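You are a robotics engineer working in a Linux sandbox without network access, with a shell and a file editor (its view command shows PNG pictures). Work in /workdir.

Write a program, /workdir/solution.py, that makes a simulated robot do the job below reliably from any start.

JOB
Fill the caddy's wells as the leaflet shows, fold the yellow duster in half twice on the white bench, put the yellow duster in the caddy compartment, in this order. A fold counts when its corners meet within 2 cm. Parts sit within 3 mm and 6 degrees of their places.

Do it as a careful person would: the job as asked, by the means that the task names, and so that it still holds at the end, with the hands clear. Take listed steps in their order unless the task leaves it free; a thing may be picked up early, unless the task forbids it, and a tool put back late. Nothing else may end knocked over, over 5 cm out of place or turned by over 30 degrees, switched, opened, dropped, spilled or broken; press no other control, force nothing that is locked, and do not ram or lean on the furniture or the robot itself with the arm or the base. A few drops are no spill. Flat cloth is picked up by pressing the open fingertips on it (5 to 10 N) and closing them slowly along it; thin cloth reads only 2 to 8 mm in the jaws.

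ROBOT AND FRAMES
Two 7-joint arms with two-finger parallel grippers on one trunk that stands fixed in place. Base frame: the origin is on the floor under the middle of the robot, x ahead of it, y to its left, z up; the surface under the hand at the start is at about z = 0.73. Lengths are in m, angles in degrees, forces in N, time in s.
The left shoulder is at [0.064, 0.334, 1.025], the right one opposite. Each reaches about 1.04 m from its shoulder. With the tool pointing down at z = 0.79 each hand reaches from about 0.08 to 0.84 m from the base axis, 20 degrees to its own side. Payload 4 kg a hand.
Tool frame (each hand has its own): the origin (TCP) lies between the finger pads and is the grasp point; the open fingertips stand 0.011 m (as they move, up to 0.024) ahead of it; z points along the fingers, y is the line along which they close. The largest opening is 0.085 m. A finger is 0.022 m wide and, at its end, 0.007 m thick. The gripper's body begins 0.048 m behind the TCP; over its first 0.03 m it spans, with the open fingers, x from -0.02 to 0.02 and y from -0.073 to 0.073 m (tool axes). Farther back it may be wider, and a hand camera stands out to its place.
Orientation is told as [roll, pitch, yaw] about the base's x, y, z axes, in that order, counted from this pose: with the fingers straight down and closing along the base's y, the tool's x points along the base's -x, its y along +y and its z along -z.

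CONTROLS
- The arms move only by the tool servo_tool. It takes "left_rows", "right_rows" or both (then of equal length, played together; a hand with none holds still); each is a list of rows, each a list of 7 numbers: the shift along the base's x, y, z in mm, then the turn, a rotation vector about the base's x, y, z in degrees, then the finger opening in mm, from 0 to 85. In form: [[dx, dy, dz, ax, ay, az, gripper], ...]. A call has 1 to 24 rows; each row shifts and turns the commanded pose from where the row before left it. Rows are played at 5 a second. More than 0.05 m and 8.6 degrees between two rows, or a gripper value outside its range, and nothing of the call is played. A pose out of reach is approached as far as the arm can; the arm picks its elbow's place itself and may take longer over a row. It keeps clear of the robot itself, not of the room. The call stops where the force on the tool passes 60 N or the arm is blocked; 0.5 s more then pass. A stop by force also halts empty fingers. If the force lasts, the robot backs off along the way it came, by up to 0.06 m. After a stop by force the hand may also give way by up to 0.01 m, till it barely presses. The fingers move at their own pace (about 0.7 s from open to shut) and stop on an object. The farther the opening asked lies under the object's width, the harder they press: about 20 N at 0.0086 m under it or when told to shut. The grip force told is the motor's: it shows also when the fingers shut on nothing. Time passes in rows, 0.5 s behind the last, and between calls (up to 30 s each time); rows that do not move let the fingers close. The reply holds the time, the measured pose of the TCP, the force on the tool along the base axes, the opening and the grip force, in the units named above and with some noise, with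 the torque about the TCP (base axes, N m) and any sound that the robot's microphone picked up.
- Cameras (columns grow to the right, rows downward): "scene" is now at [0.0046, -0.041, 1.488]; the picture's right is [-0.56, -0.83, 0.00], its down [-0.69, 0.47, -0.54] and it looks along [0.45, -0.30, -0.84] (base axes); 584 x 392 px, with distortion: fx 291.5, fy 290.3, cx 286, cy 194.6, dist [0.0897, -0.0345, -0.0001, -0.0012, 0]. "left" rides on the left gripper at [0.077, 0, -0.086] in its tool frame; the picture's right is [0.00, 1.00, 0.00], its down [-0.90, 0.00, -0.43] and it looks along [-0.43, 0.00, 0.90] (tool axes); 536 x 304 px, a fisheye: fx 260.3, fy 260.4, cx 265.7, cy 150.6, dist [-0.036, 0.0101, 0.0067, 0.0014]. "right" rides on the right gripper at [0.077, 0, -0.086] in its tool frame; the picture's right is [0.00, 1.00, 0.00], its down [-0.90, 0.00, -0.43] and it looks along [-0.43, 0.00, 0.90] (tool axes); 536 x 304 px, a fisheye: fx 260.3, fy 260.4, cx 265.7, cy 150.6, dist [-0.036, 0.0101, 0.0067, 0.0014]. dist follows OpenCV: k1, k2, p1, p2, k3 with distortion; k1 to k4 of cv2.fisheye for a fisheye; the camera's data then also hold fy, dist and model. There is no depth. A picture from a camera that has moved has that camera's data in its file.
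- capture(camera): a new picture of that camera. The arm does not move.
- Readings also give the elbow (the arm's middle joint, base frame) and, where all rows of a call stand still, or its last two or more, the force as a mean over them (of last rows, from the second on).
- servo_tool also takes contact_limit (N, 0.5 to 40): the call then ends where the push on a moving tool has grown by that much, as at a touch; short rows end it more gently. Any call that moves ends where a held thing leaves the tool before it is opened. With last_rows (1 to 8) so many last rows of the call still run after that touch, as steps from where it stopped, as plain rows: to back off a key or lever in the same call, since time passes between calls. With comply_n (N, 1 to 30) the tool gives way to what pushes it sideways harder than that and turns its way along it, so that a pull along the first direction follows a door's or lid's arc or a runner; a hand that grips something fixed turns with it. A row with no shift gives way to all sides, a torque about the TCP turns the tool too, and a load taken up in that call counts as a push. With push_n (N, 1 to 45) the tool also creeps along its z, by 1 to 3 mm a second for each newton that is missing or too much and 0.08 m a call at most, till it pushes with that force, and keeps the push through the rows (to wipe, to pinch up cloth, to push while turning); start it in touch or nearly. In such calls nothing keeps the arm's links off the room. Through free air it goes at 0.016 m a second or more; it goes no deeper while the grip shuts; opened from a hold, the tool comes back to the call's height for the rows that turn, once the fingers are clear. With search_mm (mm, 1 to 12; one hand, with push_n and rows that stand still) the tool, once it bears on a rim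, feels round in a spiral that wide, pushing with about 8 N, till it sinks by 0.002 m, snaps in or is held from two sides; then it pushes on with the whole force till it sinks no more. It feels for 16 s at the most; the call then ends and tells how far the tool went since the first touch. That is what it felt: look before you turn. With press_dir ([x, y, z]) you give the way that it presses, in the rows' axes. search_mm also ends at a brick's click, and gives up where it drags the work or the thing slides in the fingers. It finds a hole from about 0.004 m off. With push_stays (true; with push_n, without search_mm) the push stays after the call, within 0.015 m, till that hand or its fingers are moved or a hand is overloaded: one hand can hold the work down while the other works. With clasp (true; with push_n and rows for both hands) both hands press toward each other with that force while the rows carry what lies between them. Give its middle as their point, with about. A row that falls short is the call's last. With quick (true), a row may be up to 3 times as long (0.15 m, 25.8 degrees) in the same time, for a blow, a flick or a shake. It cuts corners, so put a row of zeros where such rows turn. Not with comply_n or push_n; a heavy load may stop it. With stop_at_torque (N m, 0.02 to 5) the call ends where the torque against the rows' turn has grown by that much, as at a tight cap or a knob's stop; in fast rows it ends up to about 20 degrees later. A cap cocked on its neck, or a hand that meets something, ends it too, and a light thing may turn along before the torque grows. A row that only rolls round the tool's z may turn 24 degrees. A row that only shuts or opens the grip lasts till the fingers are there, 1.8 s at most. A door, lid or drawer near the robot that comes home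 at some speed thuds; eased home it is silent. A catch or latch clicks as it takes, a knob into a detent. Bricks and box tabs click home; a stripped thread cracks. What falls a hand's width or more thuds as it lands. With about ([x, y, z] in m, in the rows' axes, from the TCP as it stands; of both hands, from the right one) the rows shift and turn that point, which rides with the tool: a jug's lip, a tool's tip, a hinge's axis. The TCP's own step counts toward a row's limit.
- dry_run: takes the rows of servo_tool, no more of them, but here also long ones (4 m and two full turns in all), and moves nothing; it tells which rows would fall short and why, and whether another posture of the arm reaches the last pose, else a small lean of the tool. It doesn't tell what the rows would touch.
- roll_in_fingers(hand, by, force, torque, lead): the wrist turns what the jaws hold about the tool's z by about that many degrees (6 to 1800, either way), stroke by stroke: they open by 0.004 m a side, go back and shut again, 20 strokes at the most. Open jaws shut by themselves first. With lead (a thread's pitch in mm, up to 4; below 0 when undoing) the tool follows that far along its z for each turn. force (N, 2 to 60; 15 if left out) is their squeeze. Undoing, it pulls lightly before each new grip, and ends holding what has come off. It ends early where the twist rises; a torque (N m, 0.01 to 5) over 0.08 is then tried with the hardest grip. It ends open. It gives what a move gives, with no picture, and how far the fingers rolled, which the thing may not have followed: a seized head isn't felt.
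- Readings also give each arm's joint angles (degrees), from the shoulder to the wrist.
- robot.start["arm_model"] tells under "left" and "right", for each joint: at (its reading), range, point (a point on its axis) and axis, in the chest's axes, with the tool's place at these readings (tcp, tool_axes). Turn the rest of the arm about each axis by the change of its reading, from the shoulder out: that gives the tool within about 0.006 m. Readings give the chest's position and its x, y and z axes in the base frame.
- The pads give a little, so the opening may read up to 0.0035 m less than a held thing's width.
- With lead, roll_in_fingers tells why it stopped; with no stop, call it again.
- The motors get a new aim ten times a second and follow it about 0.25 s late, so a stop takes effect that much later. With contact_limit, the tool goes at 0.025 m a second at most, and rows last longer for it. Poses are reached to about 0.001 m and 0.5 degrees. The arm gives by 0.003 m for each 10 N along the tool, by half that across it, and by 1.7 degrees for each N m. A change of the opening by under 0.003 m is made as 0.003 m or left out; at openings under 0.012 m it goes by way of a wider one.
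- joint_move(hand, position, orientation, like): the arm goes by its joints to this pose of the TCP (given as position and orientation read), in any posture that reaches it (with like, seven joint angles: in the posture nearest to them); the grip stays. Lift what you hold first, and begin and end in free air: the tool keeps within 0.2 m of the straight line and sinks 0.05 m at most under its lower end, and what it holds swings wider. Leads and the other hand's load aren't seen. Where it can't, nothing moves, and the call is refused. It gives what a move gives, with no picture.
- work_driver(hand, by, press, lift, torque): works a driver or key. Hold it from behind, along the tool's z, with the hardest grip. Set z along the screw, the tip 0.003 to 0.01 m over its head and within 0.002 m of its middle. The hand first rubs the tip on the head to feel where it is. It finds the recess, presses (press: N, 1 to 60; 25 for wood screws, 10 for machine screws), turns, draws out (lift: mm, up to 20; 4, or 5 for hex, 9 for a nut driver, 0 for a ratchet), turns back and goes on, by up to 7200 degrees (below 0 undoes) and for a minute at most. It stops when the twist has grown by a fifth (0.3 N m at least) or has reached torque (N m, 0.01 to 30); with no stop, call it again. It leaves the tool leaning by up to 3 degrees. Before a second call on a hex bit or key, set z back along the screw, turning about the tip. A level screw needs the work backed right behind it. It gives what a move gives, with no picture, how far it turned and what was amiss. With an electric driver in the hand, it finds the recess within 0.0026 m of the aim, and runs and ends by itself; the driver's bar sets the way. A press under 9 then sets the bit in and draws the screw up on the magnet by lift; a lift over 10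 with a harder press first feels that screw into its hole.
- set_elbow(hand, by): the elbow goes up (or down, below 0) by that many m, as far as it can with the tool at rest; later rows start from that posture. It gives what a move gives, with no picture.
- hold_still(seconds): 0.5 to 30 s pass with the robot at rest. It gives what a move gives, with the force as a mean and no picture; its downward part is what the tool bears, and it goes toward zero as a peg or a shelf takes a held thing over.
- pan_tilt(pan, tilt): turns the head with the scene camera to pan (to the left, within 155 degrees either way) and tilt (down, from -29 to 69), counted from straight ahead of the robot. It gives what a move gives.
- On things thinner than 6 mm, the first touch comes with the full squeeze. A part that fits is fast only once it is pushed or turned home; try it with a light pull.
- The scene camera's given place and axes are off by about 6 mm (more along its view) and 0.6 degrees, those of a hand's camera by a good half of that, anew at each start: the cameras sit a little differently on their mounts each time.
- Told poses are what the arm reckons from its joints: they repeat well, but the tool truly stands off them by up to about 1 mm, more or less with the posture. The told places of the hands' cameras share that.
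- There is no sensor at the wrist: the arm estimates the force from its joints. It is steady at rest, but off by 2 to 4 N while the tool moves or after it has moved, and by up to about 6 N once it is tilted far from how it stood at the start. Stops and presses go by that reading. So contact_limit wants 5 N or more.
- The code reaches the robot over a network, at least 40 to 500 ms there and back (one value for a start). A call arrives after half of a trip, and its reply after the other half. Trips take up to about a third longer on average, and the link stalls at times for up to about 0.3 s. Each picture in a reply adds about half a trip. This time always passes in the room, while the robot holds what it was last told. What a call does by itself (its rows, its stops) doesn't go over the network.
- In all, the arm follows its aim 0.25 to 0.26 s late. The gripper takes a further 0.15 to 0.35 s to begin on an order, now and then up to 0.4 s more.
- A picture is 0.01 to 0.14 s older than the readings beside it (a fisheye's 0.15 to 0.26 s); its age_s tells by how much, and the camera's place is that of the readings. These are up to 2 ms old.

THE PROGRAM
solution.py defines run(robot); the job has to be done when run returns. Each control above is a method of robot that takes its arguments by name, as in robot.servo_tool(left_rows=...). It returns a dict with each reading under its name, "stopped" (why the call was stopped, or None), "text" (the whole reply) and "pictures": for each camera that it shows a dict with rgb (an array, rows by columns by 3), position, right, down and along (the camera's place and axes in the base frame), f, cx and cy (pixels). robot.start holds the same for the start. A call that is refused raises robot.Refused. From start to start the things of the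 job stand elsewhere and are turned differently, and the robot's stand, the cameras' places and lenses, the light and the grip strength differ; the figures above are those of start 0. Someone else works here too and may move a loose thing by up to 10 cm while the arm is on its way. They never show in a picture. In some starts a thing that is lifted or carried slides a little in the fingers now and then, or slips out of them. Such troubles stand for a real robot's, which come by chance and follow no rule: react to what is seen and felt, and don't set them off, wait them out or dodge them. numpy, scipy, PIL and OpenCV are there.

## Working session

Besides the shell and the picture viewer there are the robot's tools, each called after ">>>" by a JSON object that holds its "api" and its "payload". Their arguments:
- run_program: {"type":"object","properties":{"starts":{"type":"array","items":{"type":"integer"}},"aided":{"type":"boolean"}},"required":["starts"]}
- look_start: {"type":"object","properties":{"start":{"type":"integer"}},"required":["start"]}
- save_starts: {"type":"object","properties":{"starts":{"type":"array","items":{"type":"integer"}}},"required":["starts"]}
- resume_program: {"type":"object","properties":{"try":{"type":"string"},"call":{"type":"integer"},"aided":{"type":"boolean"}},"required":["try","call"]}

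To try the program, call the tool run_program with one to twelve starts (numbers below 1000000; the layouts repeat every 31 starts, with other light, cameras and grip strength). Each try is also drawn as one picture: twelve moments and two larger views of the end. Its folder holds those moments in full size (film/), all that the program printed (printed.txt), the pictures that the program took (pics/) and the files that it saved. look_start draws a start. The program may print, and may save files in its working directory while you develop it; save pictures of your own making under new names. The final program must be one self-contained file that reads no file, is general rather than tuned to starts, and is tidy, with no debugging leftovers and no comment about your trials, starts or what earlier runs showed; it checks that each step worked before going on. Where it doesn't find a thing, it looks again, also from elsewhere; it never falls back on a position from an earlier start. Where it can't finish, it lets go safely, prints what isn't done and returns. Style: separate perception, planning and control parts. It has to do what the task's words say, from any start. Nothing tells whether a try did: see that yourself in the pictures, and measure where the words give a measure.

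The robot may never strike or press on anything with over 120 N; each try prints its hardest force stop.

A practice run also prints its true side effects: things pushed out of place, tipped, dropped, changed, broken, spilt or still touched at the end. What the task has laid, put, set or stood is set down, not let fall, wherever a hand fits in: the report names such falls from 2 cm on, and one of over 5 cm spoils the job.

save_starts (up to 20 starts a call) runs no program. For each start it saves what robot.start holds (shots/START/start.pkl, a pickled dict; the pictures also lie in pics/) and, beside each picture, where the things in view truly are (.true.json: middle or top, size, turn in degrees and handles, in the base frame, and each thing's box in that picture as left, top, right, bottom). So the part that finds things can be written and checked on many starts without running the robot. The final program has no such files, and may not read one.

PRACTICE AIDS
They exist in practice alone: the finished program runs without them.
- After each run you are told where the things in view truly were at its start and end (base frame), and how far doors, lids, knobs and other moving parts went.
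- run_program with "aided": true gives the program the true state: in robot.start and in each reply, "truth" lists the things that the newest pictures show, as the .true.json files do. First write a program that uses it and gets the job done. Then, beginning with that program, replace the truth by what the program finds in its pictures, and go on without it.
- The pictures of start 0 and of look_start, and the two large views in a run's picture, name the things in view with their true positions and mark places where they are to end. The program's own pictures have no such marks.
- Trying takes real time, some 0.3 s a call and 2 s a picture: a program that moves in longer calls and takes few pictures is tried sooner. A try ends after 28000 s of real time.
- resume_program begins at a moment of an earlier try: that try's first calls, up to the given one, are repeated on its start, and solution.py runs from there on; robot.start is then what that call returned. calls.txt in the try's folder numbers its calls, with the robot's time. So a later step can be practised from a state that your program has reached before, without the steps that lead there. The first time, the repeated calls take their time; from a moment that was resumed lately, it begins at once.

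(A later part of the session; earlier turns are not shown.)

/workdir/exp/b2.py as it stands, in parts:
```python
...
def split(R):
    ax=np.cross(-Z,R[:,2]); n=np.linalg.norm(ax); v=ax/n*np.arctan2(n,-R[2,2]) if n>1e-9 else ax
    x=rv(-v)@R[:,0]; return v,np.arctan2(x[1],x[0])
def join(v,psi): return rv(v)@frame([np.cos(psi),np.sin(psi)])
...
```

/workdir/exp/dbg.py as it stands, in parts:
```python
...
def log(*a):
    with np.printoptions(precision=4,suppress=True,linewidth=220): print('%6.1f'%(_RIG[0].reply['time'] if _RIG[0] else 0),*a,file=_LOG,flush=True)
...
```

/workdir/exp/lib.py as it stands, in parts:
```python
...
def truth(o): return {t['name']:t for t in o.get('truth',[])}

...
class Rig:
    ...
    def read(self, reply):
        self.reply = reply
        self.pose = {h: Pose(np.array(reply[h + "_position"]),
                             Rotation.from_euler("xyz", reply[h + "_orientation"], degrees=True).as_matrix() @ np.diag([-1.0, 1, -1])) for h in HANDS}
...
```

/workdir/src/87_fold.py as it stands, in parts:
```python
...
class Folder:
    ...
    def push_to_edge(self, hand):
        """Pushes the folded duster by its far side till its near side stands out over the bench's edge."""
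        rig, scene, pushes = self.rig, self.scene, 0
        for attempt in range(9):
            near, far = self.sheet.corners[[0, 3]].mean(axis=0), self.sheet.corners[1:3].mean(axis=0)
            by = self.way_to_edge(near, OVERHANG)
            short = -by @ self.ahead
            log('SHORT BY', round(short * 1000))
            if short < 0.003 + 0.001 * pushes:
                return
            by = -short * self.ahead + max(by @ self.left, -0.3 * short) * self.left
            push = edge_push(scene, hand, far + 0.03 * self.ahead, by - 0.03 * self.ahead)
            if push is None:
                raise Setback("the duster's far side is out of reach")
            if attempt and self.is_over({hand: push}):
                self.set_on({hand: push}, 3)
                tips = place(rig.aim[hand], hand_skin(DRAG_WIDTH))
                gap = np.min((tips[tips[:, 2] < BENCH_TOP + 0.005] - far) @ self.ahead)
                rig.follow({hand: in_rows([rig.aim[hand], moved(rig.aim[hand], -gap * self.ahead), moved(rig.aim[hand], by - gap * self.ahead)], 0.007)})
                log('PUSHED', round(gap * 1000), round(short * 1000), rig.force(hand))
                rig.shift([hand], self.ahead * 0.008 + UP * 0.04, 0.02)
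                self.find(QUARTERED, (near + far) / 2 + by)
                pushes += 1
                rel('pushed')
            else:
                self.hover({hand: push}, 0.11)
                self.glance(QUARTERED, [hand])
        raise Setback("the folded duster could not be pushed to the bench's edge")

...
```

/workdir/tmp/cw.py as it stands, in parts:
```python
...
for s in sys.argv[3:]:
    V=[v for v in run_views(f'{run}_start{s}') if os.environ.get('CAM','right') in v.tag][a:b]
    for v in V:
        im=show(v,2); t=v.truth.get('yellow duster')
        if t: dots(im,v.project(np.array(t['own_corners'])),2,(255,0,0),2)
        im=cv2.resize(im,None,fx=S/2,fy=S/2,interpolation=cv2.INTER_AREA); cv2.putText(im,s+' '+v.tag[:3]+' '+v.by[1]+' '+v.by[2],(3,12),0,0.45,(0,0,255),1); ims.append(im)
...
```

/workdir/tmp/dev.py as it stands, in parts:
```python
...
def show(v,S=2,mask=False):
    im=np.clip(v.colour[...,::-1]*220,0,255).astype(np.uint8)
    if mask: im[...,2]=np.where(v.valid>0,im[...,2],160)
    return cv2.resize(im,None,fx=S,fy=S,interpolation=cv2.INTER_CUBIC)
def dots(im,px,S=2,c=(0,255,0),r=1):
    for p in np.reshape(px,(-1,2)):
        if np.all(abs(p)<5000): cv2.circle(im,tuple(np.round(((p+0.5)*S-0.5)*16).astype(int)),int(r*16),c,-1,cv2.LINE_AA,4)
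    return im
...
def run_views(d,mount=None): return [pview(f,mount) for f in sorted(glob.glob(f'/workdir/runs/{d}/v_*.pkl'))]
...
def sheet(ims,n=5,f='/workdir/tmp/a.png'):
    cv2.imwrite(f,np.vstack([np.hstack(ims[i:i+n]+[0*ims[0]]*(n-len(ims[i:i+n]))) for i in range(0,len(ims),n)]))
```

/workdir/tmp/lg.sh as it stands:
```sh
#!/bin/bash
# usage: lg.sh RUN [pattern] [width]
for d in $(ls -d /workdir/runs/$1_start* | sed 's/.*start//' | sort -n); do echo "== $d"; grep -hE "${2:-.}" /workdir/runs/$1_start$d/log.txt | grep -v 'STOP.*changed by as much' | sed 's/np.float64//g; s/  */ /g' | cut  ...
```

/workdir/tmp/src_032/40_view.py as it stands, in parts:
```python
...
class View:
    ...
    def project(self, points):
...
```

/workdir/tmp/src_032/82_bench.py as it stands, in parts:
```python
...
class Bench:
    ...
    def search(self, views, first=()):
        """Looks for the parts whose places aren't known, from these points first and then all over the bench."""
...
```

View /workdir/tmp/a.png

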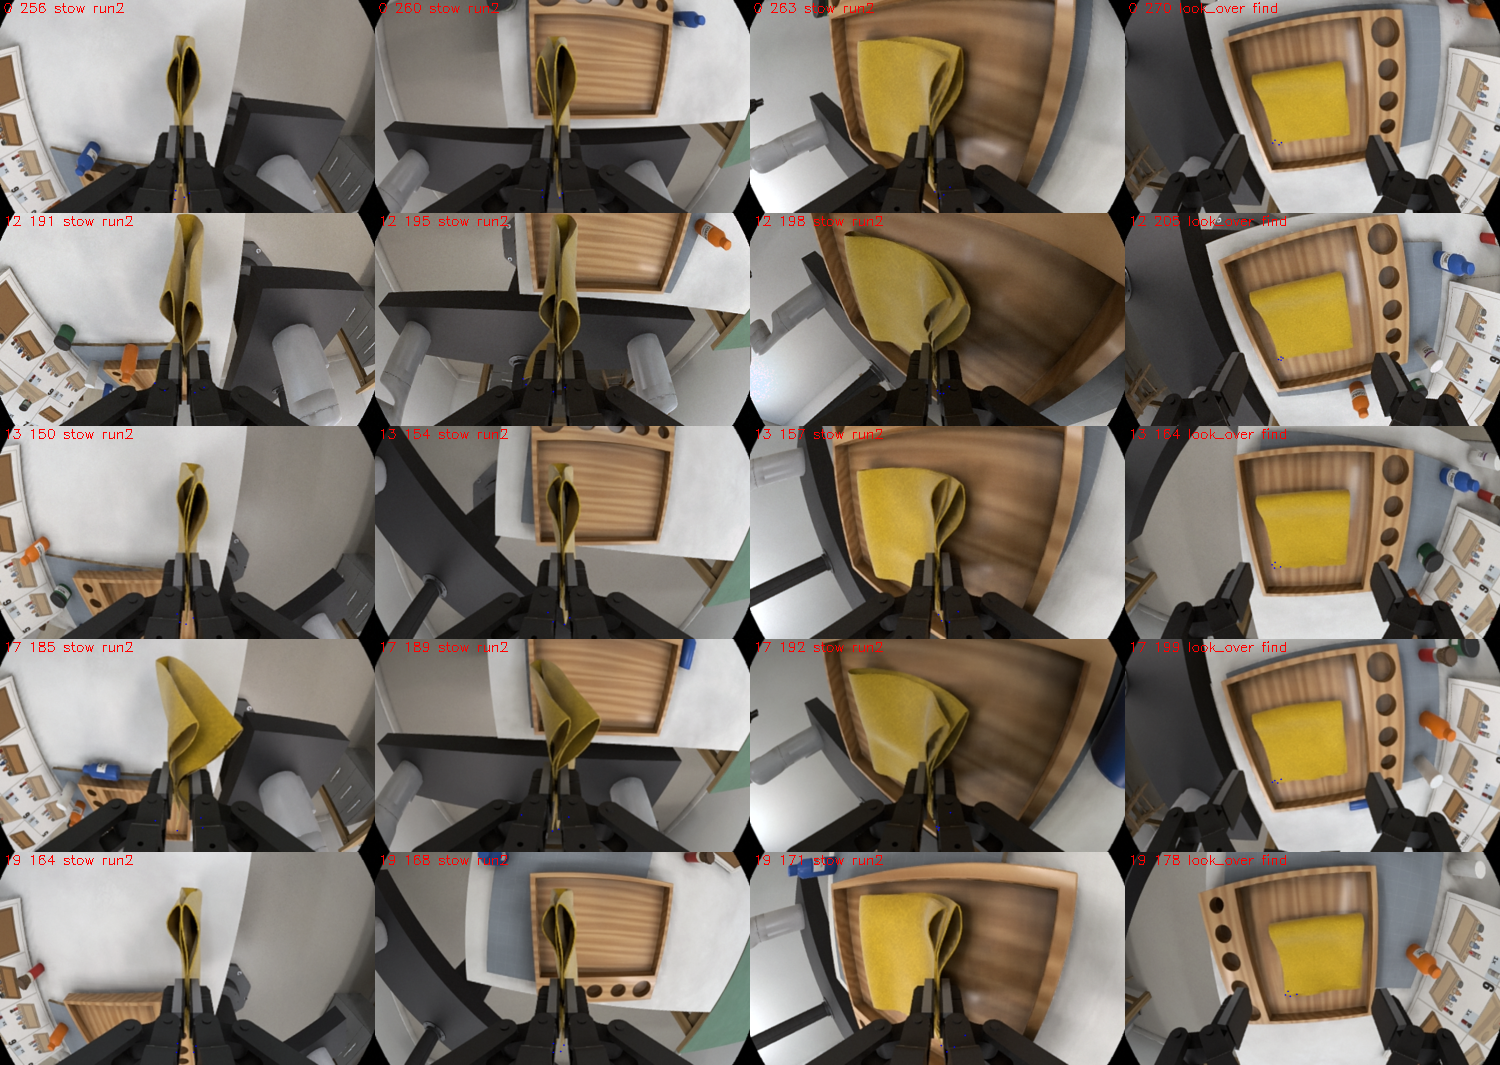

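```bash
cd /workdir && cat > tmp/prog.py <<'P'
import sys,re,glob,numpy as np
# corners relative to the bottom layer's corner in the packet's axes (along toward crease 2, lateral toward crease 1)
run=sys.argv[1]; tags=sys.argv[2].split(',')
for d in sorted(glob.glob(f'runs/{run}_start*'),key=lambda d:int(d.split('start')[1])):
    L=open(d+'/log.txt').read().replace('np.float64',''); o=[]; f=np.array([-1.,0]); var=re.search(r'VAR (.*)',L)
    for l in L.split('\n'):
        m=re.search(r'STOW \d+ \[\s*(\S+)\s+(\S+)',l)
        if m: sf=np.array([float(m[1]),float(m[2])])
        m=re.search(r'REL (\w+) (.*) max (\d+)',l)
        if not m: continue
        if m[1]=='twisted': f=np.array([1.,0])
        if m[1] in('over','laid','end'): f=sf
        if m[1] not in tags or int(m[3])>150: continue
        c=np.array([[int(x) for x in g.split()] for g in re.findall(r'\((.*?)\)',m[2])]); c=(c-c[2])[[1,0,3]]
        a=c[:,:2]@f; s=c[:,:2]@[f[1],-f[0]]
        if m[1] in('hang3','over'): a=-c[:,2]
        o.append('%s %s a%s s%s'%(m[1][:4],m[3],','.join('%d'%round(x) for x in a),','.join('%d'%round(x) for x in s)))
    print(d.split('start')[1],var and var[1],' | '.join(o))
P
python3 tmp/prog.py 033 fold2,low,clamped,hang3,end
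```

```text
0 (-0.17, 6, 1) fold 10 a-3,-2,3 s-3,-10,-2 | low 12 a-3,-2,3 s-3,-11,-3 | clam 11 a-2,-1,4 s-3,-11,-3 | hang 18 a-2,1,5 s-4,-13,-4 | end 15 a-3,2,8 s-5,-15,-9
1 (-0.18, 6, 0) fold 7 a-4,-7,-3 s-1,-1,5 | low 8 a-3,-5,-2 s-2,-3,4 | clam 8 a-3,-5,-2 s-2,-3,4 | hang 10 a-1,-5,-1 s-2,-3,4 | end 17 a16,4,10 s-8,-9,-3
2 (-0.17, 6, 1) fold 9 a-2,-3,3 s-3,-7,-1 | low 10 a-3,-4,2 s-3,-9,-2 | clam 9 a-1,-3,3 s-3,-9,-3 | hang 40 a-3,-2,9 s-3,-7,10
3 (-0.18, 6, 1) fold 36 a-5,-20,-30 s0,0,22 | low 35 a-5,-21,-29 s-2,-1,19 | clam 35 a-6,-21,-28 s-1,1,21 | hang 34 a-5,-22,-29 s-2,-1,17
5 (-0.17, 6, 0) fold 10 a-4,-9,-4 s0,2,8 | low 9 a-4,-8,-4 s-1,0,7 | clam 9 a-4,-7,-4 s-1,0,6 | hang 20 a-4,-8,-4 s-3,-1,5 | end 9 a-4,-6,0 s-6,-7,-1
6 (-0.18, 3, 0) fold 11 a-3,-9,-2 s-2,0,9
10 (-0.17, 10, 0) fold 11 a-2,-9,-4 s-3,0,9 | low 11 a-5,-11,-5 s-2,-2,5 | clam 14 a-4,-9,-4 s-3,-4,4 | hang 19 a-4,-10,-5 s-4,-4,4 | end 9 a-3,-5,2 s-5,-7,-2
12 (-0.18, 10, 1) fold 8 a-5,-5,-3 s-1,-2,6 | low 8 a-4,-3,-3 s-2,-4,4 | clam 9 a-5,-3,-3 s-2,-4,4 | hang 47 a-4,-2,0 s-3,-1,13 | end 8 a-3,0,4 s-4,-8,-2
13 (-0.18, 10, 1) fold 11 a-4,-3,1 s-2,-1,7 | low 11 a-5,-3,1 s-3,-3,6 | clam 10 a-3,-1,2 s-2,-4,5 | hang 16 a-5,-3,0 s-3,-3,5 | end 15 a-1,6,12 s-10,-13,-6
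17 (-0.17, 3, 1) fold 7 a-5,-2,-1 s-1,-7,-1 | low 11 a-5,-3,0 s-2,-9,-3 | clam 13 a-5,-2,1 s-6,-13,-7 | hang 45 a-8,-5,-1 s-5,-19,-8 | end 17 a-7,-3,0 s-8,-17,-11
19 (-0.18, 6, 1) fold 10 a-4,-5,1 s-3,-4,4 | low 9 a-5,-5,1 s-2,-3,4 | clam 9 a-3,-4,2 s-3,-5,2 | hang 18 a-4,-3,1 s-4,-7,1 | end 19 a0,5,13 s-11,-18,-12
28 (-0.17, 3, 1) fold 10 a-4,-9,-5 s-3,-6,3 | low 10 a-3,-7,-5 s-2,-6,4 | clam 12 a-4,-8,-5 s-2,-6,3 | hang 18 a-3,-8,-4 s-2,-8,2 | end 10 a-3,-6,-1 s-3,-7,2
```

```bash
cd /workdir && tmp/lg.sh 033 'REL laid2|SHORT BY|TO EDGE' 90 | tr '\n' ' ' | sed 's/==/\n/g; s/ [0-9]*\.[0-9] / /g; s/REL laid2//g; s/SHORT BY/SB/g' | cut -c1-260; tmp/lg.sh 033 . 150 | sed -n '/== 17/,/== 19/p' | tail -20 | head -12; cat > tmp/cv.py <<'P'
from plan import *
# usage: cv.py RUN start:caller:index ... : pictures by the calling function
run=sys.argv[1]; ims=[]; S=float(os.environ.get('S',.7)); C=int(os.environ.get('C',4))
for arg in sys.argv[2:]:
    s,fn,idx=arg.split(':'); V=[v for v in run_views(f'{run}_start{s}') if fn in v.by[1:3]]
    for v in [V[int(i)] for i in idx.split(',') if -len(V)<=int(i)<len(V)]:
        im=show(v,2); t=v.truth and v.truth.get('yellow duster')
        if t: dots(im,v.project(np.array(t['own_corners'])),2,(255,0,0),2)
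        im=cv2.resize(im,None,fx=S/2,fy=S/2,interpolation=cv2.INTER_AREA); cv2.putText(im,s+' '+v.tag[:3]+' '+v.by[1]+' '+v.by[2],(3,12),0,0.45,(0,0,255),1); ims.append(im)
ims+=[0*ims[0]]*(-len(ims)%C)
sheet(ims,C)
P
C=3 S=.9 python3 tmp/cv.py 033 17:take_by_faces:2,3 13:take_by_faces:3 3:fold_again:-3,-2,-1 2:fold_again:-3,-2,-1
```

```text
 0  TO EDGE [-11.6703 -12.6657 0. ]  TO EDGE [-1.6429 0. 0. ]   (-74 -195 14) (-70 -188 2) (-73 -185 1) (-78 -184 16) max 17 top 22   SB 131  SB 131  SB 2 
 1  TO EDGE [-1.5175 0. 0. ]   (-71 -196 16) (-72 -197 2) (-75 -196 1) (-75 -189 16) max 17 top 23   SB 126  SB 126  SB 6  SB 6  SB 5  SB 5  SB 6 
 2  TO EDGE [-14.0922 -0. 0. ]  TO EDGE [-3.0205 0. 0. ]   (-78 -116 35) (-67 -114 2) (-69 -111 1) (-81 -108 33) max 36 top 35   SB 7  SB 7  SB 1 
 3  TO EDGE [-0.8061 -0. 0. ]   (-78 -107 45) (-69 -124 2) (-74 -123 1) (-83 -100 40) max 47 top 45   SB 3 
 5  TO EDGE [-10.4416 0. 0. ]  TO EDGE [-4.4578 0. 0. ]   (-70 -207 40) (-69 -220 2) (-73 -218 1) (-77 -199 43) max 47 top 43   SB 131  SB 131  SB 6  SB 6  SB 2 
 6  TO EDGE [-0.9875 0. 0. ]   (-78 -140 41) (-71 -152 2) (-76 -151 1) (-81 -131 37) max 42 top 41   SB 131  SB 131  SB 131  SB 131  SB 131  SB 131  SB 131  SB 131  SB 131 
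 10  TO EDGE [-11.06 -0. 0. ]  TO EDGE [-3.4645 -0. 0. ]   (-73 -139 40) (-68 -150 1) (-71 -146 1) (-79 -130 39) max 44 top 40   SB 121  SB 121  SB 0 
 12  TO EDGE [-0.9282 -8.3094 0. ]   (-78 -184 23) (-71 -183 2) (-75 -182 1) (-78 -174 28) max 28 top 28   SB 123  SB 123  SB 7  SB 7  SB 6  SB 6  SB 6 
 13  TO EDGE [0.0954 0. 0. ]   (-83 -121 36) (-71 -124 2) (-74 -122 1) (-81 -108 38) max 41 top 38   SB 2 
 17  TO EDGE [ -7.6762 -17.013 0. ]  TO EDGE [-0.8153 0. 0. ]   (-77 -205 12) (-73 -199 2) (-77 -198 1) (-79 -197 17) max 16 top 23   SB 136  SB 136  SB 0 
 19  TO EDGE [-0.6807 -0. 0. ]   (-83 -194 45) (-69 -200 2) (-73 -197 1) (-82 -181 45) max 49 top 45   SB 6  SB 6  SB 2 
 28  TO EDGE [-9.9225 -0. 0. ]  TO EDGE [-3.9631 0. 0. ]   (-80 -108 37) (-71 -110 2) (-75 -107 1) (-83 -98 38) max 39 top 38   SB 0 
 291.2 REL pushed (-325 -63 -5) (-327 -70 -8) (-322 -72 -10) (-322 -69 -3) max 11 top 17 
 291.2 SHORT BY 0
 295.1 REARRANGE [-12. 4. 50. 122. -8. 67. -21.]
 299.9 REARRANGED [-73. 4. -15. 120. -5. 66. -27.] 
 299.9 FACES (-304 -129) (18, -1, 12) [0.9987 0.0505 0. ]
 306.0 LOW None [-141. 75. -13. 116. -24. 57. 79.] [ 3.3 2.5 -0.7]
 306.0 REL low (-325 -63 -5) (-327 -70 -8) (-322 -72 -10) (-322 -69 -3) max 11 top 17 
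 313.2 REL clamped (-327 -65 2) (-330 -72 3) (-325 -78 2) (-324 -71 4) max 13 top 16 
 313.2 CLAMP 11.5 [2.3 1.4 0. ]
 318.5 LIFTED 11.2
 318.5 REL hang3 (-222 -58 158) (-245 -72 161) (-243 -77 153) (-201 -69 154) max 45 top 163 
 318.5 STOW 45 [-0.0428 0.9991 0. ] 48.530170352334395
```

View /workdir/tmp/a.png

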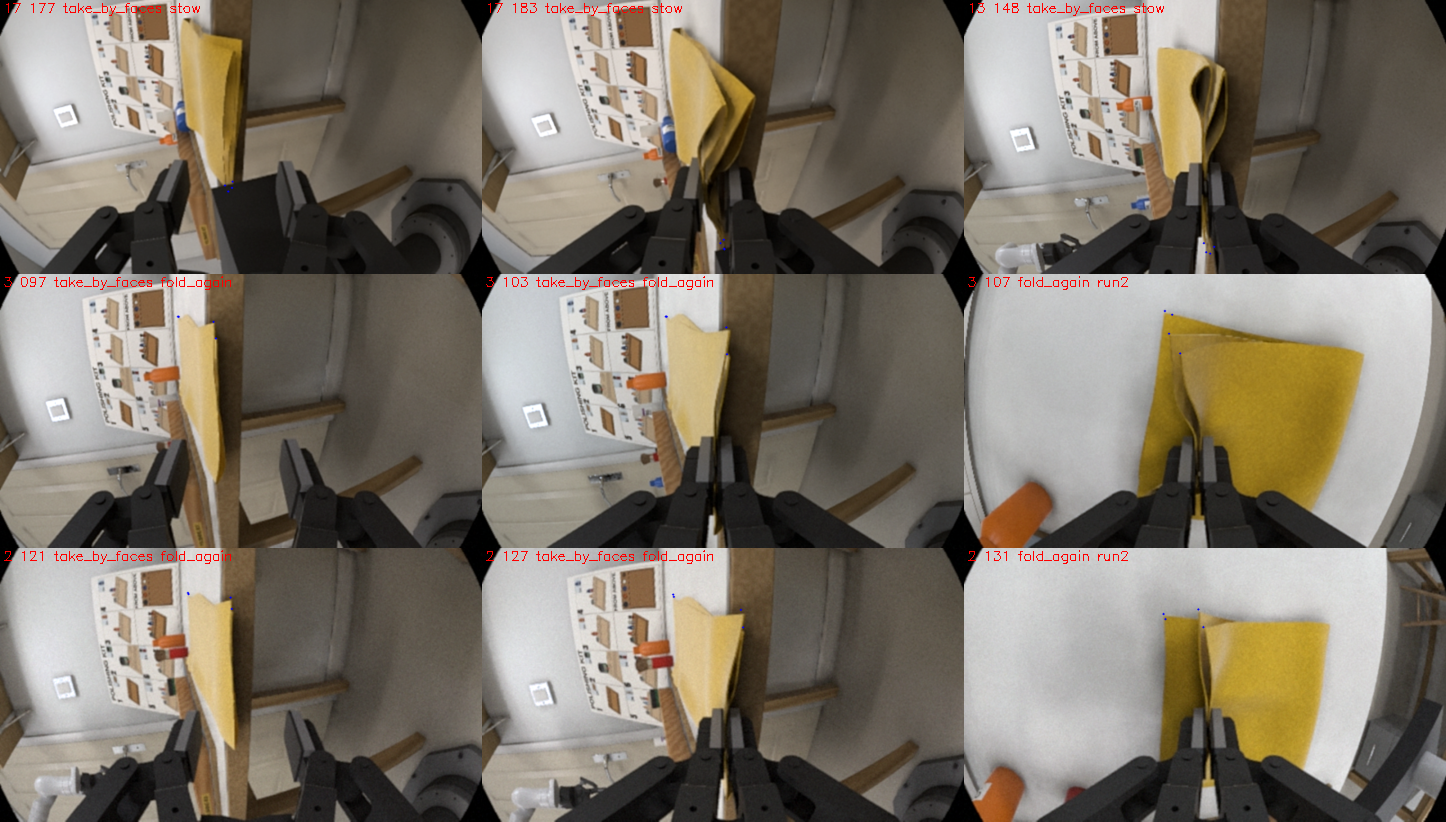

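```bash
cd /workdir && cat src/85_fill.py src/72_grasp.py exp/p1.py
```

```text
# --------------------------------------------------------------------------------------
# Control: filling the wells
# --------------------------------------------------------------------------------------

TOUCH = 6.0
SIGHT_HEIGHT = 0.022


class Filler:
    """Moves the parts, one transfer at a time. `hold` is the pose in the tool frame of the part in the fingers."""

    def __init__(self, bench):
        self.bench, self.rig, self.scene = bench, bench.rig, bench.scene
        self.part = self.hand = self.hold = None

    def fill(self, part):
        """Puts a part in the next well."""
        for _ in range(12):
            transfer = self.choose(part)
            self.part, self.hand = transfer.part, transfer.hand
            try:
                self.carry_out(transfer)
            except Setback as setback:
                print(f"{transfer.part.name}: {setback}")
                self.get_rid()
                self.bench.look_again(transfer.part)
                if length(self.scene.parts[part].p - self.scene.seat(len(self.scene.filled)).p) < 0.006:
                    self.confirm(part, self.bench.look_over(self.scene.parts[part].p, 0.86))
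            if part in self.scene.filled:
                return
        raise Setback(f"the {part.name} would not go into its well")

    def choose(self, part):
        """The cheapest next transfer that the robot expects to be able to follow."""
        rig, bench = self.rig, self.bench
        rolls = {hand: wrist_roll(hand, rig.aim[hand]) for hand in HANDS}
        hand_costs = {hand: 1.0 * (hand != bench.hand) + 0.5 * (hand not in bench.calibrated) for hand in HANDS}
        for transfer in next_transfers(self.scene, part, rolls, hand_costs)[:8]:
            hand = transfer.hand
            bench.use(hand)
            there = bench.way(hand, rig.aim[hand], transfer.pick, rig.last_joint(hand))
            onward = bench.way(hand, transfer.pick, transfer.put, wrist_roll(hand, transfer.pick))
            if there and onward and rig.would_reach({hand: there}) and rig.would_reach({hand: there + onward}):
                return transfer
        raise Setback(f"there is no way to take the {part.name}")

    def carry_out(self, transfer):
        if not self.take(transfer.pick):
            return
        if transfer.well is None:
            self.set_down(transfer.put)
        else:
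            self.insert(transfer.put, transfer.well)
        self.let_go()
        if transfer.well is None:
            self.check_put()
        elif not self.confirm(self.part, self.rig.look(self.hand)):
            raise Setback("it does not sit in its well")

    def over(self, tool):
        """The tool raised so that its fingertips are clear of the part."""
        top = place(self.scene.parts[self.part], part_skin(self.part, 0.008))[:, 2].max()
        lowest = place(tool, hand_skin(opening_for(self.part, FINGER_PLAY)))[:, 2].min()
        return moved(tool, UP * (top + 0.012 - lowest))

    def take(self, pick):
        """Grips the part and lifts it, unless it stands a little otherwise than was planned for."""
        rig, scene, part, hand = self.rig, self.scene, self.part, self.hand
        planned = scene.parts[part]
        self.bench.travel(hand, self.over(pick), opening_for(part, FINGER_PLAY))
        pose, score = check_part([rig.look(hand)], scene, part, planned)
        log('TAKE',part.name,round(score,2),(pose.p-planned.p)*1000)
        if score < SURE * 0.8:
            raise Setback("it is not where it was seen")
        scene.parts[part] = pose = settled(scene, part, pose)
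        shift = level(middle_of(part, pose) - middle_of(part, planned))
        if length(shift) > 0.004 or pose.R[:, 2] @ planned.R[:, 2] < np.cos(np.radians(7)):
            return False
        aim = rig.corrected(hand, moved(pick, shift))
        rig.move({hand: self.over(aim)})
        if rig.move({hand: aim}, 0.005, contact_limit=TOUCH + 1):
            if rig.pose[hand].p[2] > pick.p[2] + 0.002:
                raise Setback("the fingers met something on the way down")
            rig.shift([hand], UP * 0.003)
        rig.grip([hand], 0.0, 1)
        rig.rest()
        self.hold = hold_of(rig.pose[hand], pose)
        self.check_grip()
        rig.shift([hand], UP * 0.012, 0.006)
        self.check_grip()
        return True

    def holds(self):
        return self.hold is not None and -0.008 < self.rig.width(self.hand) - 2 * radius_of(self.part) < 0.002

    def check_grip(self):
        if not self.holds():
            raise Setback("it is not in the fingers")

    def carry_to(self, tool):
        """Takes the part to a pose of the tool and looks how it lies in the fingers and where the caddy is.

        Tells whether both are about as they were thought to be.
        """
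        rig, scene, part, hand, before = self.rig, self.scene, self.part, self.hand, self.hold
        self.bench.travel(hand, tool, load=(part, before))
        self.check_grip()
        view = rig.look(hand)
        hold, share = find_held(view.without(scene.bodies(without=[part])), part, before)
        if share < 0.28:
            raise Setback("it could not be made out in the fingers")
        self.hold, scene.parts[part] = hold, compose(view.tool, hold)
        astray = self.bench.follow_caddy(view) if view.camera.R[2, 2] < -0.6 else 0.0
        log('SIGHT',round(share,2),(hold.p-before.p)*1000,round(hold_tilt(hold)-hold_tilt(before),1),round(astray*1000,1),rig.width(hand))
        return astray < 0.005 and length(hold.p - before.p) < 0.006 and abs(hold_tilt(hold) - hold_tilt(before)) < 7

    def new_put(self, puts):
        roll = wrist_roll(self.hand, self.rig.aim[self.hand])
        cost, put = best_put(Clearance(self.scene, self.part), puts, self.hand, self.hold, roll)
        if not np.isfinite(cost):
            raise Setback("it can't be set down as it lies in the fingers")
        return put

    def set_down(self, put):
        """Lowers the part in the compartment until that bears it."""
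        rig, scene, part, hand = self.rig, self.scene, self.part, self.hand
        lying = is_lying(scene.parts[part])
        for _ in range(3):
            if self.carry_to(moved(put, UP * SIGHT_HEIGHT)):
                break
            put = self.new_put(into_compartment(scene, part, lying))
        self.lower(SIGHT_HEIGHT + 0.01)
        self.check_grip()
        scene.parts[part] = compose(rig.pose[hand], self.hold)

    def lower(self, most):
        """Down until something bears the hand, and back till it barely presses."""
        if self.rig.shift([self.hand], -UP * most, 0.0025, contact_limit=TOUCH):
            self.rig.shift([self.hand], UP * 0.001)

    def insert(self, put, well):
        """Sights the part on its well and lowers it; where it lands on the rim, it is felt into the well."""
        rig, scene, part, hand = self.rig, self.scene, self.part, self.hand

        def at(height):
            return tool_for(self.hold, moved(scene.seat(well), UP * (WELL_DEPTH + height)), swing_and_twist(put.R)[1])

        def depth():
            return CADDY_TOP - compose(rig.pose[hand], self.hold).p[2]

        for _ in range(5):
            if not self.carry_to(at(SIGHT_HEIGHT)):
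                put = self.new_put(into_well(scene, well))
                continue
            rig.move({hand: moved(rig.corrected(hand, at(0.005)), OFF(at(0)))}, 0.01)
            rig.shift([hand], -UP * (WELL_DEPTH + 0.01), 0.0025, contact_limit=TOUCH + 1)
            log('DOWN',(compose(rig.pose[hand], self.hold).p-scene.seat(well).p)@tool_frame(at(0).R[:,0])*1000,rig.force(hand))
            for feeling in ({}, {"search_mm": 2.5}):
                if depth() < WELL_DEPTH - 0.003 and (depth() < WELL_DEPTH / 2 or not feeling):
                    rig.press([hand], 8, rows=8, **feeling)
                    log('FELT',feeling,(compose(rig.pose[hand], self.hold).p-scene.seat(well).p)@tool_frame(at(0).R[:,0])*1000,rig.force(hand))
            self.check_grip()
            if depth() >= WELL_DEPTH / 2:
                rig.shift([hand], UP * 0.001)
                scene.parts[part] = scene.seat(well)
                return
            rig.shift([hand], UP * (max(depth(), 0.0) + 0.008), 0.004)
        raise Setback("it would not go into its well")

    def let_go(self):
        """Opens the fingers and raises them clear of the part."""
        rig, hand = self.rig, self.hand
        if rig.opening[hand] == 0.0:
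            rig.grip([hand], opening_for(self.part, RELEASE_PLAY), 1)
        self.hold = None
        rig.settle(hand)
        rig.move({hand: leaned_into_reach(hand, rig.aim[hand].p + UP * 0.065, rig.aim[hand].R)}, 0.015)

    def get_rid(self):
        """Frees the hand: what it holds is set down in the compartment, or failing that right under it."""
        if self.holds():
            try:
                self.set_down(self.new_put(into_compartment(self.scene, self.part, False)))
            except Setback:
                self.lower(0.15 if self.holds() else 0.0)
        self.let_go()

    def check_put(self):
        """Sees that the part is where it was put in the compartment."""
        scene, part = self.scene, self.part
        views = [self.rig.look(self.hand), self.bench.look_over(middle_of(part, scene.parts[part]))]
        pose, score = check_part(views, scene, part, scene.parts[part])
        log('PUT',part.name,round(score,2),(pose.p-scene.parts[part].p)*1000)
        if score < SURE * 0.8:
            raise Setback("it is not where it was put")
        scene.parts[part] = settled(scene, part, pose)

    def confirm(self, part, view):
        """Counts the part as done if the view shows it seated in the next well."""
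        scene, well = self.scene, len(self.scene.filled)
        self.bench.follow_caddy(view)
        if is_seated([view], scene, part, well):
            scene.filled.append(part)
            scene.parts[part] = scene.seat(well)
        return part in scene.filled
# --------------------------------------------------------------------------------------
# Planning: taking a part and setting it down
# --------------------------------------------------------------------------------------

FINGER_PLAY = 0.006
RELEASE_PLAY = 0.004
BARE_FOOT = 0.0245
HEADINGS = np.radians(np.arange(0, 360, 10))
MARGIN_COSTS = ((0.010, 0.0), (0.007, 0.6), (0.004, 2.5), (0.002, 8.0))
TIGHT = 3.0
Transfer = namedtuple("Transfer", "cost part well hand pick put")


def opening_for(part, play):
    return round(2 * (radius_of(part) + play), 4)


def reach_down(part, tilt):
    """How far the fingertips reach under the TCP when they hold the part."""
    tilt = np.radians(tilt)
    return fingertip(2 * radius_of(part) - 0.004) * np.cos(tilt) + FINGER_HALF_WIDTH * abs(np.sin(tilt))


def picks(scene, part, pose):
    """Tool poses that hold the part as it stands or lies, in groups that hold it the same way."""
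    if is_lying(pose):
        waist = place(pose, UP * part.waist)
        for sign, tilt in itertools.product((1, -1), range(-60, 61, 10)):
            R = tool_frame(sign * pose.R[:, 2], tilt)
            height = max(scene.ground(waist) + 0.0025, waist[2] - 0.02) + reach_down(part, tilt)
            yield [Pose(waist + R[:, 2] * (height - waist[2]) / R[2, 2], R)]
        return
    standing = pose if pose.R[2, 2] > 0 else flipped(part, pose)
    for tilt in (0, 6, -6, 12, -12, 20, -20, 30, -30, 45, -45):
        middle = UP * (BARE_FOOT + reach_down(part, tilt))
        yield [compose(standing, Pose(middle, tool_frame(along(angle), tilt))) for angle in HEADINGS]


def hold_of(tool, pose):
    """The part's pose in the tool frame once the pads have centred it."""
    hold = compose(inverse(tool), pose)
    axis = unit(hold.R[:, 2] * [1, 0, 1])
    return Pose(hold.p * [1, 0, 1], np.column_stack([np.cross([0, 1, 0], axis), [0, 1, 0], axis]))


def tool_for(hold, pose, angle):
    """The tool pose that stands a held part on this pose, with the camera toward `angle`."""
    return compose(Pose(pose.p, turn(UP * (angle + np.pi))), inverse(hold))


class Clearance:
    """What it costs to come down on a pose with the fingers round a part."""

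    def __init__(self, scene, part):
        self.part = part
        self.terrains = [(Terrain(scene, margin, 0.001, part), cost) for margin, cost in MARGIN_COSTS]

    def cost(self, hand, pose, play):
        if not (can_take(hand, pose) and in_reach(hand, moved(pose, UP * 0.05))):
            return np.inf
        skin = hand_skin(opening_for(self.part, play))
        return next((cost for terrain, cost in self.terrains if terrain.lift(pose, skin) <= 0), np.inf)


def hold_tilt(hold):
    """By how many degrees the tool is tilted when the held part is upright."""
    return np.degrees(np.arctan2(hold.R[0, 2], -hold.R[2, 2]))


def into_well(scene, index):
    """Ends of a transfer with the part in a well, best where the neighbours don't hide the well."""
    seat = scene.seat(index)
    filled_side = scene.caddy.R[:, 1] * (index > 0)

    def puts(hold):
        if abs(hold_tilt(hold)) < 21:
            for angle in HEADINGS:
                yield 1.5 * max(along(angle) @ filled_side, 0) + 0.06 * max(hold_tilt(hold), 0), tool_for(hold, seat, angle)

    return puts


def into_compartment(scene, part, lying):
    """Ends of a transfer with the part on a free spot of the compartment.

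    It is stood upright if the hold allows that, else laid so that it can be stood up next. The middle is
    kept for parts that lie.
    """
    others = [pose.p for other, pose in scene.parts.items() if other is not part and other not in scene.filled]
    spots = [(-0.025, 0.0), (-0.025, 0.04), (-0.025, -0.04)] if lying else [
        (-0.083, 0.083), (-0.083, -0.083), (-0.083, 0.0), (-0.02, 0.083), (-0.02, -0.083)]
    spots = [level(place(scene.caddy, [*spot, 0.0]), CADDY_FLOOR) for spot in spots]
    spots = [spot for spot in spots if all(length(spot - other) > 0.07 for other in others)][:3]

    def puts(hold):
        tilt = hold_tilt(hold)
        for spot, angle in itertools.product(spots, HEADINGS[::2]):
            if abs(tilt) < 61:
                yield 4.0 + 0.0008 * tilt ** 2, tool_for(hold, upright(*spot, 0.0), angle)
            elif abs(abs(tilt) - 90) < 46:
                R = tool_frame(along(angle), tilt - np.sign(tilt) * 90)
                middle = spot + UP * radius_of(part)
                leaning = Pose(middle, tool_frame(-R @ hold.R[:, 2], 45))
                awkward = (not any(can_take(hand, leaning) for hand in HANDS)
                           or any(length(other - middle - 0.06 * R @ hold.R[:, 2]) < 0.08 for other in others))
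                yield 11.0 + 3.0 * awkward, Pose(middle - R @ middle_of(part, hold), R)

    return puts


def best_put(clearance, puts, hand, hold, roll):
    """The cost and the tool pose of the best end for a held part, from this roll of the wrist."""
    ends = [(extra + clearance.cost(hand, tool, RELEASE_PLAY) + 0.15 * abs(wrist_roll(hand, tool) - roll), tool)
            for extra, tool in puts(hold)]
    return min(ends, key=lambda option: option[0], default=(np.inf, None))


def transfers(scene, part, well, rolls, hand_costs):
    """Ways to move a part into a well, or with None for the well into the compartment."""
    clearance, pose, found = Clearance(scene, part), scene.parts[part], []
    puts = into_compartment(scene, part, is_lying(pose)) if well is None else into_well(scene, well)
    for group in picks(scene, part, pose):
        hold = hold_of(group[0], pose)
        lean = np.degrees(length(swing_and_twist(group[0].R)[0]))
        for hand in HANDS:
            cost, pick = min(((clearance.cost(hand, tool, FINGER_PLAY) + 0.15 * abs(wrist_roll(hand, tool) - rolls[hand]), tool)
                              for tool in group), key=lambda option: option[0])
            if np.isfinite(cost):
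                extra, put = best_put(clearance, puts, hand, hold, wrist_roll(hand, pick))
                found.append(Transfer(cost + extra + hand_costs[hand] + 0.04 * lean, part, well, hand, pick, put))
    return [transfer for transfer in found if np.isfinite(transfer.cost)]


def next_transfers(scene, part, rolls, hand_costs):
    """The best next moves toward putting a part in its well: straight there, by way of the
    compartment, or first taking a neighbour out of the way."""
    def own(scene):
        return (transfers(scene, part, len(scene.filled), rolls, hand_costs)
                + transfers(scene, part, None, rolls, hand_costs))

    def cheapest(options):
        return min((transfer.cost for transfer in options), default=np.inf)

    options = own(scene)
    for other, pose in scene.parts.items():
        if cheapest(options) > TIGHT and other not in (part, *scene.filled) and length(pose.p - scene.parts[part].p) < 0.15:
            cleared = copy.copy(scene)
            cleared.parts = {**scene.parts, other: moved(pose, -UP)}
            after = min(cheapest(own(cleared)), 30.0)
            options += [transfer._replace(cost=transfer.cost + after)
                        for transfer in transfers(scene, other, None, rolls, hand_costs)]
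    return sorted(options, key=lambda transfer: transfer.cost)
_rng=np.random.default_rng(START)
def OFF(tool):
    if START not in (0,3,9): return np.zeros(3)
    v=along(_rng.uniform(0,6.28))*0.0026; log('OFF',v@tool_frame(tool.R[:,0])*1000); return v
def run2(robot):
    B=Bench(robot); B.find_scene(); order=B.survey(); S=B.scene
    def err(p): t=TRUTH.get(p.name); return t and float(round(length(middle_of(p,S.parts[p])-t['centre'])*1000,1))
    log('SURVEY',[p.name[0] for p in order],[err(p) for p in PARTS],B.rig.mount[B.hand]*1000)
    F=Filler(B); _c=F.carry_out
    def co(t): log('MOVE',t.part.name,t.well,t.hand,round(t.cost,1),round(np.degrees(np.arcsin(t.pick.R[2,0]))),np.round(B.rig.reply[t.hand+'_joint angles'])); _c(t)
    F.carry_out=co
    for p in order: F.fill(p)
    log('DONE')
```

```bash
cd /workdir && cat src/55_parts.py
```

```text
# --------------------------------------------------------------------------------------
# Perception: the parts
# --------------------------------------------------------------------------------------

SURE = 0.42
NO_CURVE = (np.zeros((0, 3)), np.zeros((0, 3)))


def unhidden(part, eye, points):
    """Which points of a part's surface the part itself doesn't hide from an eye in its frame."""
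    rays = points[:, None] + unit(eye - points)[:, None] * np.arange(0.002, 0.06, 0.002)[:, None]
    return np.all(length(rays[..., :2]) >= radius_of(part, rays[..., 2]) - 0.0002, axis=1)


def part_edges(part, eye):
    """The flanks and the rims of a part that make edges, seen from an eye in its frame."""
    profile = np.array([(0.0, part.profile[0][1]), *part.profile, (0.0, height_of(part))])
    spokes = along(np.linspace(0, 2 * np.pi, 48, endpoint=False))
    flanks, rims, facing = [NO_CURVE], [], []
    for (r0, z0), (r1, z1) in zip(profile, profile[1:]):
        facing.append((z1 - z0) * (spokes @ eye - r0) > (r1 - r0) * (eye[2] - z0))
        if z1 - z0 > 0.003 and 0 < facing[-1].sum() < len(spokes):
            grazing = (r0 + (r1 - r0) / (z1 - z0) * (eye[2] - z0)) / length(eye[:2])
            for spoke in along(heading(eye) + np.arccos(grazing) * np.array([-1, 1])):
                flanks.append(segment(r0 * spoke + UP * z0, r1 * spoke + UP * z1, int((z1 - z0) / 0.002)))
    for (r, z), below, above in zip(part.profile, facing, facing[1:]):
        shows = (below | above) if z == height_of(part) else (below != above)
        rims.append((UP * z + r * spokes[shows], np.cross(UP, spokes[shows])))
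    return [(points[unhidden(part, eye, points)], tangents[unhidden(part, eye, points)])
            for points, tangents in (joined(flanks), joined(rims))]


def views_of(views, point, most=6):
    """The nearest of the views that show a point."""
    showing = [view for view in views if view.sample(view.valid, point[None])[1][0]]
    return sorted(showing, key=lambda view: length(view.camera.p - point))[:most]


def nudged(pose, pivot, axes, values):
    """A pose shifted along three axes and turned about them through a point of its own."""
    R = turn(axes @ values[3:6]) @ pose.R
    return Pose(place(pose, pivot) + axes @ values[:3] - R @ pivot, R)


def refine_part(views, part, pose, spread, reaches):
    """The part's pose near a guess, and the share of its edges that show there."""
    curves = [(view, curve) for view in views for curve in part_edges(part, local_to(pose, view.camera.p))]

    def model(v):
        frame = nudged(pose, UP * height_of(part) / 2, np.eye(3), v)
        return [placed_outline(view, frame, curve) for view, curve in curves]

    fit = fit_outlines(model, np.zeros(6), spread, reaches)
    flanks, rims = share_found(fit, slice(0, None, 2)), share_found(fit, slice(1, None, 2))
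    return nudged(pose, UP * height_of(part) / 2, np.eye(3), fit.values), min(share_found(fit), rims + 0.15, flanks + 0.3)


def surface_colours(view, part, pose, points, normals):
    """The colours at points of a part, and how squarely the view shows each."""
    eye = local_to(pose, view.camera.p)
    colours, shown = view.sample(view.colour, place(pose, points))
    return colours, np.maximum(np.sum(unit(eye - points) * normals, axis=1) - 0.15, 0) * shown * unhidden(part, eye, points)


def colour_agreement(views, part, pose):
    """From 0 to 1: how well the colours where the part would show are the part's."""
    heights = np.linspace(part.profile[0][1] + 0.004, height_of(part) - 0.002, 14)
    if part.label:
        heights = heights[(heights < part.label[0] - 0.003) | (heights > part.label[1] + 0.003)]
    points, tangents = joined(circle(UP * z, radius_of(part, z), 16) for z in heights)
    lid = circle(UP * height_of(part), 0.6 * part.profile[-1][0], 16)[0]
    points, normals = np.vstack([points, lid]), np.vstack([np.cross(tangents, UP), np.tile(UP, (16, 1))])
    bands = np.searchsorted([top for top, _ in part.bands], points[:, 2])
    total = weight = 0.0
    for view in views:
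        colours, facing = surface_colours(view, part, pose, points, normals)
        match = np.choose(bands, [likeness(colours, colour, 0.5) for _, colour in part.bands])
        total, weight = total + match @ facing, weight + facing.sum()
    return total / max(weight, 1.0)


def find_label(views, part, pose):
    """The turn about its axis that gives the part's pose its label, and from 0 to 1 how much of that shows."""
    low, high, colour = part.label
    angles = np.radians(np.arange(0, 360, 2))
    heights = np.linspace(max(low, part.profile[0][1] + 0.002), high, 5) + np.linspace(-0.001, 0.001, 5)
    normals = np.tile(along(angles), (len(heights), 1))
    points = normals * radius_of(part, high) + UP * np.repeat(heights, len(angles))[:, None]
    body, step = tint(colour_of(part, high)), tint(colour) - tint(colour_of(part, high))
    step[0] *= colour == WHITE
    votes = np.zeros(len(angles))
    for view in views:
        colours, facing = surface_colours(view, part, pose, points, normals)
        shares = np.clip((tint(colours) - body) @ step / (step @ step), 0, 1).reshape(len(heights), -1)
        facing = facing.reshape(len(heights), -1)
        votes += np.clip(np.max(shares * (facing > 0), axis=0) * 4 - 1.6, -1, 1) * facing.mean(axis=0)
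    apart = abs(wrap(angles[:, None] - angles))
    scores = ((apart < LABEL_ARC / 2) + 0.02 * np.cos(apart)) @ votes
    shown = (apart[np.argmax(scores)] < LABEL_ARC / 2) @ np.maximum(votes, 0)
    return wrap(angles[np.argmax(scores)] - np.pi), min(shown / 12, 1.0)


def is_lying(pose):
    return abs(pose.R[2, 2]) < 0.7


def flipped(part, pose):
    """The pose with the part's two ends changed over."""
    return Pose(place(pose, UP * height_of(part)), pose.R * [1.0, -1.0, -1.0])


def lying_pose(part, middle, yaw, support):
    R = turn(UP * yaw) @ turn([0.0, np.pi / 2, 0.0])
    return Pose(level(middle, support + radius_of(part)) - R[:, 2] * height_of(part) / 2, R)


def peaks(score, count, apart):
    """The cells of the highest peaks of a map."""
    rows, columns = np.nonzero(score == ndimage.maximum_filter(score, apart))
    order = np.argsort(-score[rows, columns])[:count]
    return list(zip(rows[order], columns[order]))


def weakest_side(grid, layer, sides, yaw=0.0):
    """For an outline set on each cell in turn, the step down across it, mostly by its weakest side."""
    steps = [grid.match(layer, *contrast_marks(side, 0.004), yaw) for side in sides]
    return np.min(steps, axis=0) + 0.3 * np.mean(steps, axis=0)


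def sides_lying(part):
    """The outline from above of a part that lies along x: its foot, one flank, its top and the other flank."""
    heights = np.linspace(0.002, height_of(part) - 0.001, 12)
    flank = np.column_stack([heights - height_of(part) / 2, radius_of(part, heights), 0 * heights])
    other, forward = flank * [1, -1, 1], np.tile([1.0, 0.0, 0.0], (12, 1))
    return [segment(flank[0], other[0], 8), (other, forward), segment(other[-1], flank[-1], 8), (flank, -forward)]


def part_guesses(views, part, grid, ground, free):
    """Likely poses of a part, standing or lying, on the free cells of a grid."""
    radius, height = radius_of(part), height_of(part)
    if part.bands[0][1] == WHITE:
        images = {WHITE: [np.clip(view.colour.min(axis=2), 0.6, 1.2) for view in views]}
        quarters = list(zip(*(np.split(column, 4) for column in circle(np.zeros(3), radius, 32))))
        standing = weakest_side(grid, grid.paint(views, images[WHITE], ground + height, 0.8), quarters)
    else:
        images = {colour: [likeness(view.colour, colour, 0.5) for view in views] for _, colour in part.bands}
        standing = sum(grid.match(grid.paint(views, images[colour_of(part, z)], ground + z),
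                                  circle(np.zeros(3), 0.7 * radius_of(part, z), 12)[0], np.ones(12))
                       for z in np.linspace(0.1, 1.0, 5) * height)
    guesses = [upright(*grid.points[cell][:2], ground[cell], 0.0) for cell in peaks(np.where(free, standing, -9), 3, 9)]
    layer = sum(grid.paint(views, pictures, ground + radius + 0.004, np.median(pictures[0]))
                for colour, pictures in images.items() if colour != STEEL)
    yaws = np.radians(np.arange(0, 360, 15))
    lying = np.array([weakest_side(grid, layer, sides_lying(part), yaw) for yaw in yaws])
    for cell in peaks(np.where(free, lying.max(axis=0), -9), 2, 15):
        guess = lying_pose(part, grid.points[cell], yaws[np.argmax(lying[(slice(None), *cell)])], ground[cell])
        guesses += [guess, flipped(part, guess)]
    return guesses


def clear_views(views, point, bodies):
    """The views that show a point, without the bodies that stand before it."""
    def before(view):
        return [body for body in bodies if length(body - view.camera.p).min() < length(point - view.camera.p)]

    return [view.without(before(view)) for view in views_of(views, point)]


def check_part(views, scene, part, guess):
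    """The guess refined on the views that show it, and from 0 to 1 how sure that is the part.

    A single view can't tell height or lean, so these then stay as guessed.
    """
    views = clear_views(views, place(guess, UP * height_of(part) * 0.7), scene.bodies(without=[part]))
    if not views:
        return guess, 0.0
    sunk = float(scene.ground(guess.p) - guess.p[2])
    shape = stub_of(part, min(sunk, WELL_DEPTH)) if sunk > 0.003 and guess.R[2, 2] > 0.8 else part
    rise, lean = (0.004, 0.03 if is_lying(guess) else 0.08) if len(views) > 1 else (0.0004, 0.004)
    lean = (lean, lean, 0.15 if is_lying(guess) else 1e-4)
    pose, _ = refine_part(views, shape, guess, (0.004, 0.004, rise, *lean), (7, 4))
    pose, share = refine_part(views, shape, pose, (0.002, 0.002, rise, *lean), (3, 2, 2))
    return pose, share * np.sqrt(colour_agreement(views, shape, pose))


def is_seated(views, scene, part, well):
    """Whether the part stands upright in this well, right down on its floor."""
    seat = scene.seat(well)
    views = clear_views(views, place(seat, UP * height_of(part)), scene.bodies(without=[part]))
    if not views:
        return False
    pose, share = refine_part(views, stub_of(part), seat, (0.0004, 0.0004, 0.004, 0.02, 0.02, 1e-4), (7, 4, 3, 2))
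    log('SEATED',part.name,round(share,2),round((pose.p[2]-seat.p[2])*1000,1),round(colour_agreement(views, stub_of(part), pose),2))
    return share > 0.45 and abs(pose.p[2] - seat.p[2]) < 0.003 and colour_agreement(views, stub_of(part), pose) > 0.2


def right_way_up(views, part, pose):
    """The white tube looks the same from both ends but for its stripe."""
    if part.bands[0][1] != WHITE:
        return pose
    views = views_of(views, middle_of(part, pose))
    other = flipped(part, pose)
    return other if find_label(views, part, other)[1] > find_label(views, part, pose)[1] + 0.1 else pose


def settled(scene, part, pose):
    """A part seen nearly upright and nearly on the ground stands on it."""
    ground = float(scene.ground(pose.p, radius_of(part, 0.0) * 0.5))
    if pose.R[2, 2] > np.cos(np.radians(8)) and abs(pose.p[2] - ground) < 0.004:
        return upright(*middle_of(part, pose)[:2], ground, 0.0)
    return pose


def leaning_guesses(part, near):
    """Poses with the middle about that of another, leaning every way."""
    middle = middle_of(part, near)
    for lean, angle in itertools.product(np.radians([25, 50]), np.radians(np.arange(0, 360, 45))):
        R = turn(along(angle) * lean)
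        yield Pose(middle - R[:, 2] * height_of(part) / 2, R)


def find_parts(views, scene, wanted):
    """Enters in the scene those of the wanted parts that the views show."""
    grid = Grid(scene.bench, (-BENCH_DEPTH / 2, BENCH_DEPTH / 2), (-BENCH_WIDTH / 2, BENCH_WIDTH / 2 + 0.01), 0.003)
    x, y, _ = np.moveaxis(local_to(scene.leaflet, grid.points), -1, 0)
    free, ground = (x < 0) | (y > LEAFLET_WIDTH / 2), scene.ground(grid.points)
    for part in sorted(wanted, key=lambda part: part.bands[0][1] == WHITE):
        for body in scene.bodies():
            free[grid.cells(body)] = False

        def best_of(guesses):
            return max((check_part(views, scene, part, guess) for guess in guesses
                        if len(views_of(views, middle_of(part, guess))) > 1), key=lambda found: found[1], default=(None, 0.0))

        guesses = part_guesses(views, part, grid, ground, ndimage.binary_erosion(free, iterations=2))
        pose, score = best_of(guesses + [moved(scene.seat(len(scene.filled)), UP * height) for height in (0.0, 0.008)])
        if score <= SURE and colour_agreement(views_of(views, middle_of(part, guesses[0])), part, guesses[0]) > 0.2:
            pose, score = best_of(leaning_guesses(part, guesses[0]))
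        if score > SURE:
            scene.parts[part] = settled(scene, part, right_way_up(views, part, pose))


def refine_held(view, part, hold, spread):
    """A held part's pose in the tool frame near a guess, and from 0 to 1 how well it fits."""
    for reaches, share in (((8, 5, 3), 1.0), ((3, 2, 2), 0.5)):
        curves = part_edges(part, local_to(compose(view.tool, hold), view.camera.p))
        guess = hold

        def model(v):
            frame = compose(view.tool, nudged(guess, UP * height_of(part) / 2, np.eye(3), v))
            return [placed_outline(view, frame, curve) for curve in curves]

        fit = fit_outlines(model, np.zeros(6), np.array(spread) * share, reaches)
        hold = nudged(guess, UP * height_of(part) / 2, np.eye(3), fit.values)
    return hold, share_found(fit) * colour_agreement([view], part, compose(view.tool, hold)) ** 0.25


def find_held(view, part, hold):
    """A held part's pose in the tool frame, and how well it fits.

    One picture hardly tells depth and lean, so these stay as they were unless the part has clearly slid.
    """
    firm, share = refine_held(view, part, hold, (0.003, 0.001, 0.0004, 0.005, 0.005, 0.002))
    starts = [nudged(hold, UP * height_of(part) / 2, np.eye(3), np.array([0, 0, slide, 0, lean, 0]))
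              for slide in (0.0, 0.007, 0.014) for lean in (0.0, 0.2, -0.2)]
    slid, slid_share = max((refine_held(view, part, start, (0.004, 0.001, 0.004, 0.008, 0.08, 0.002)) for start in starts),
                           key=lambda found: found[1])
    apart = abs(slid.p[2] - firm.p[2]) > 0.002 or slid.R[:, 2] @ firm.R[:, 2] < np.cos(np.radians(2.5))
    return (slid, slid_share) if apart and slid_share > share + 0.08 else (firm, share)
```

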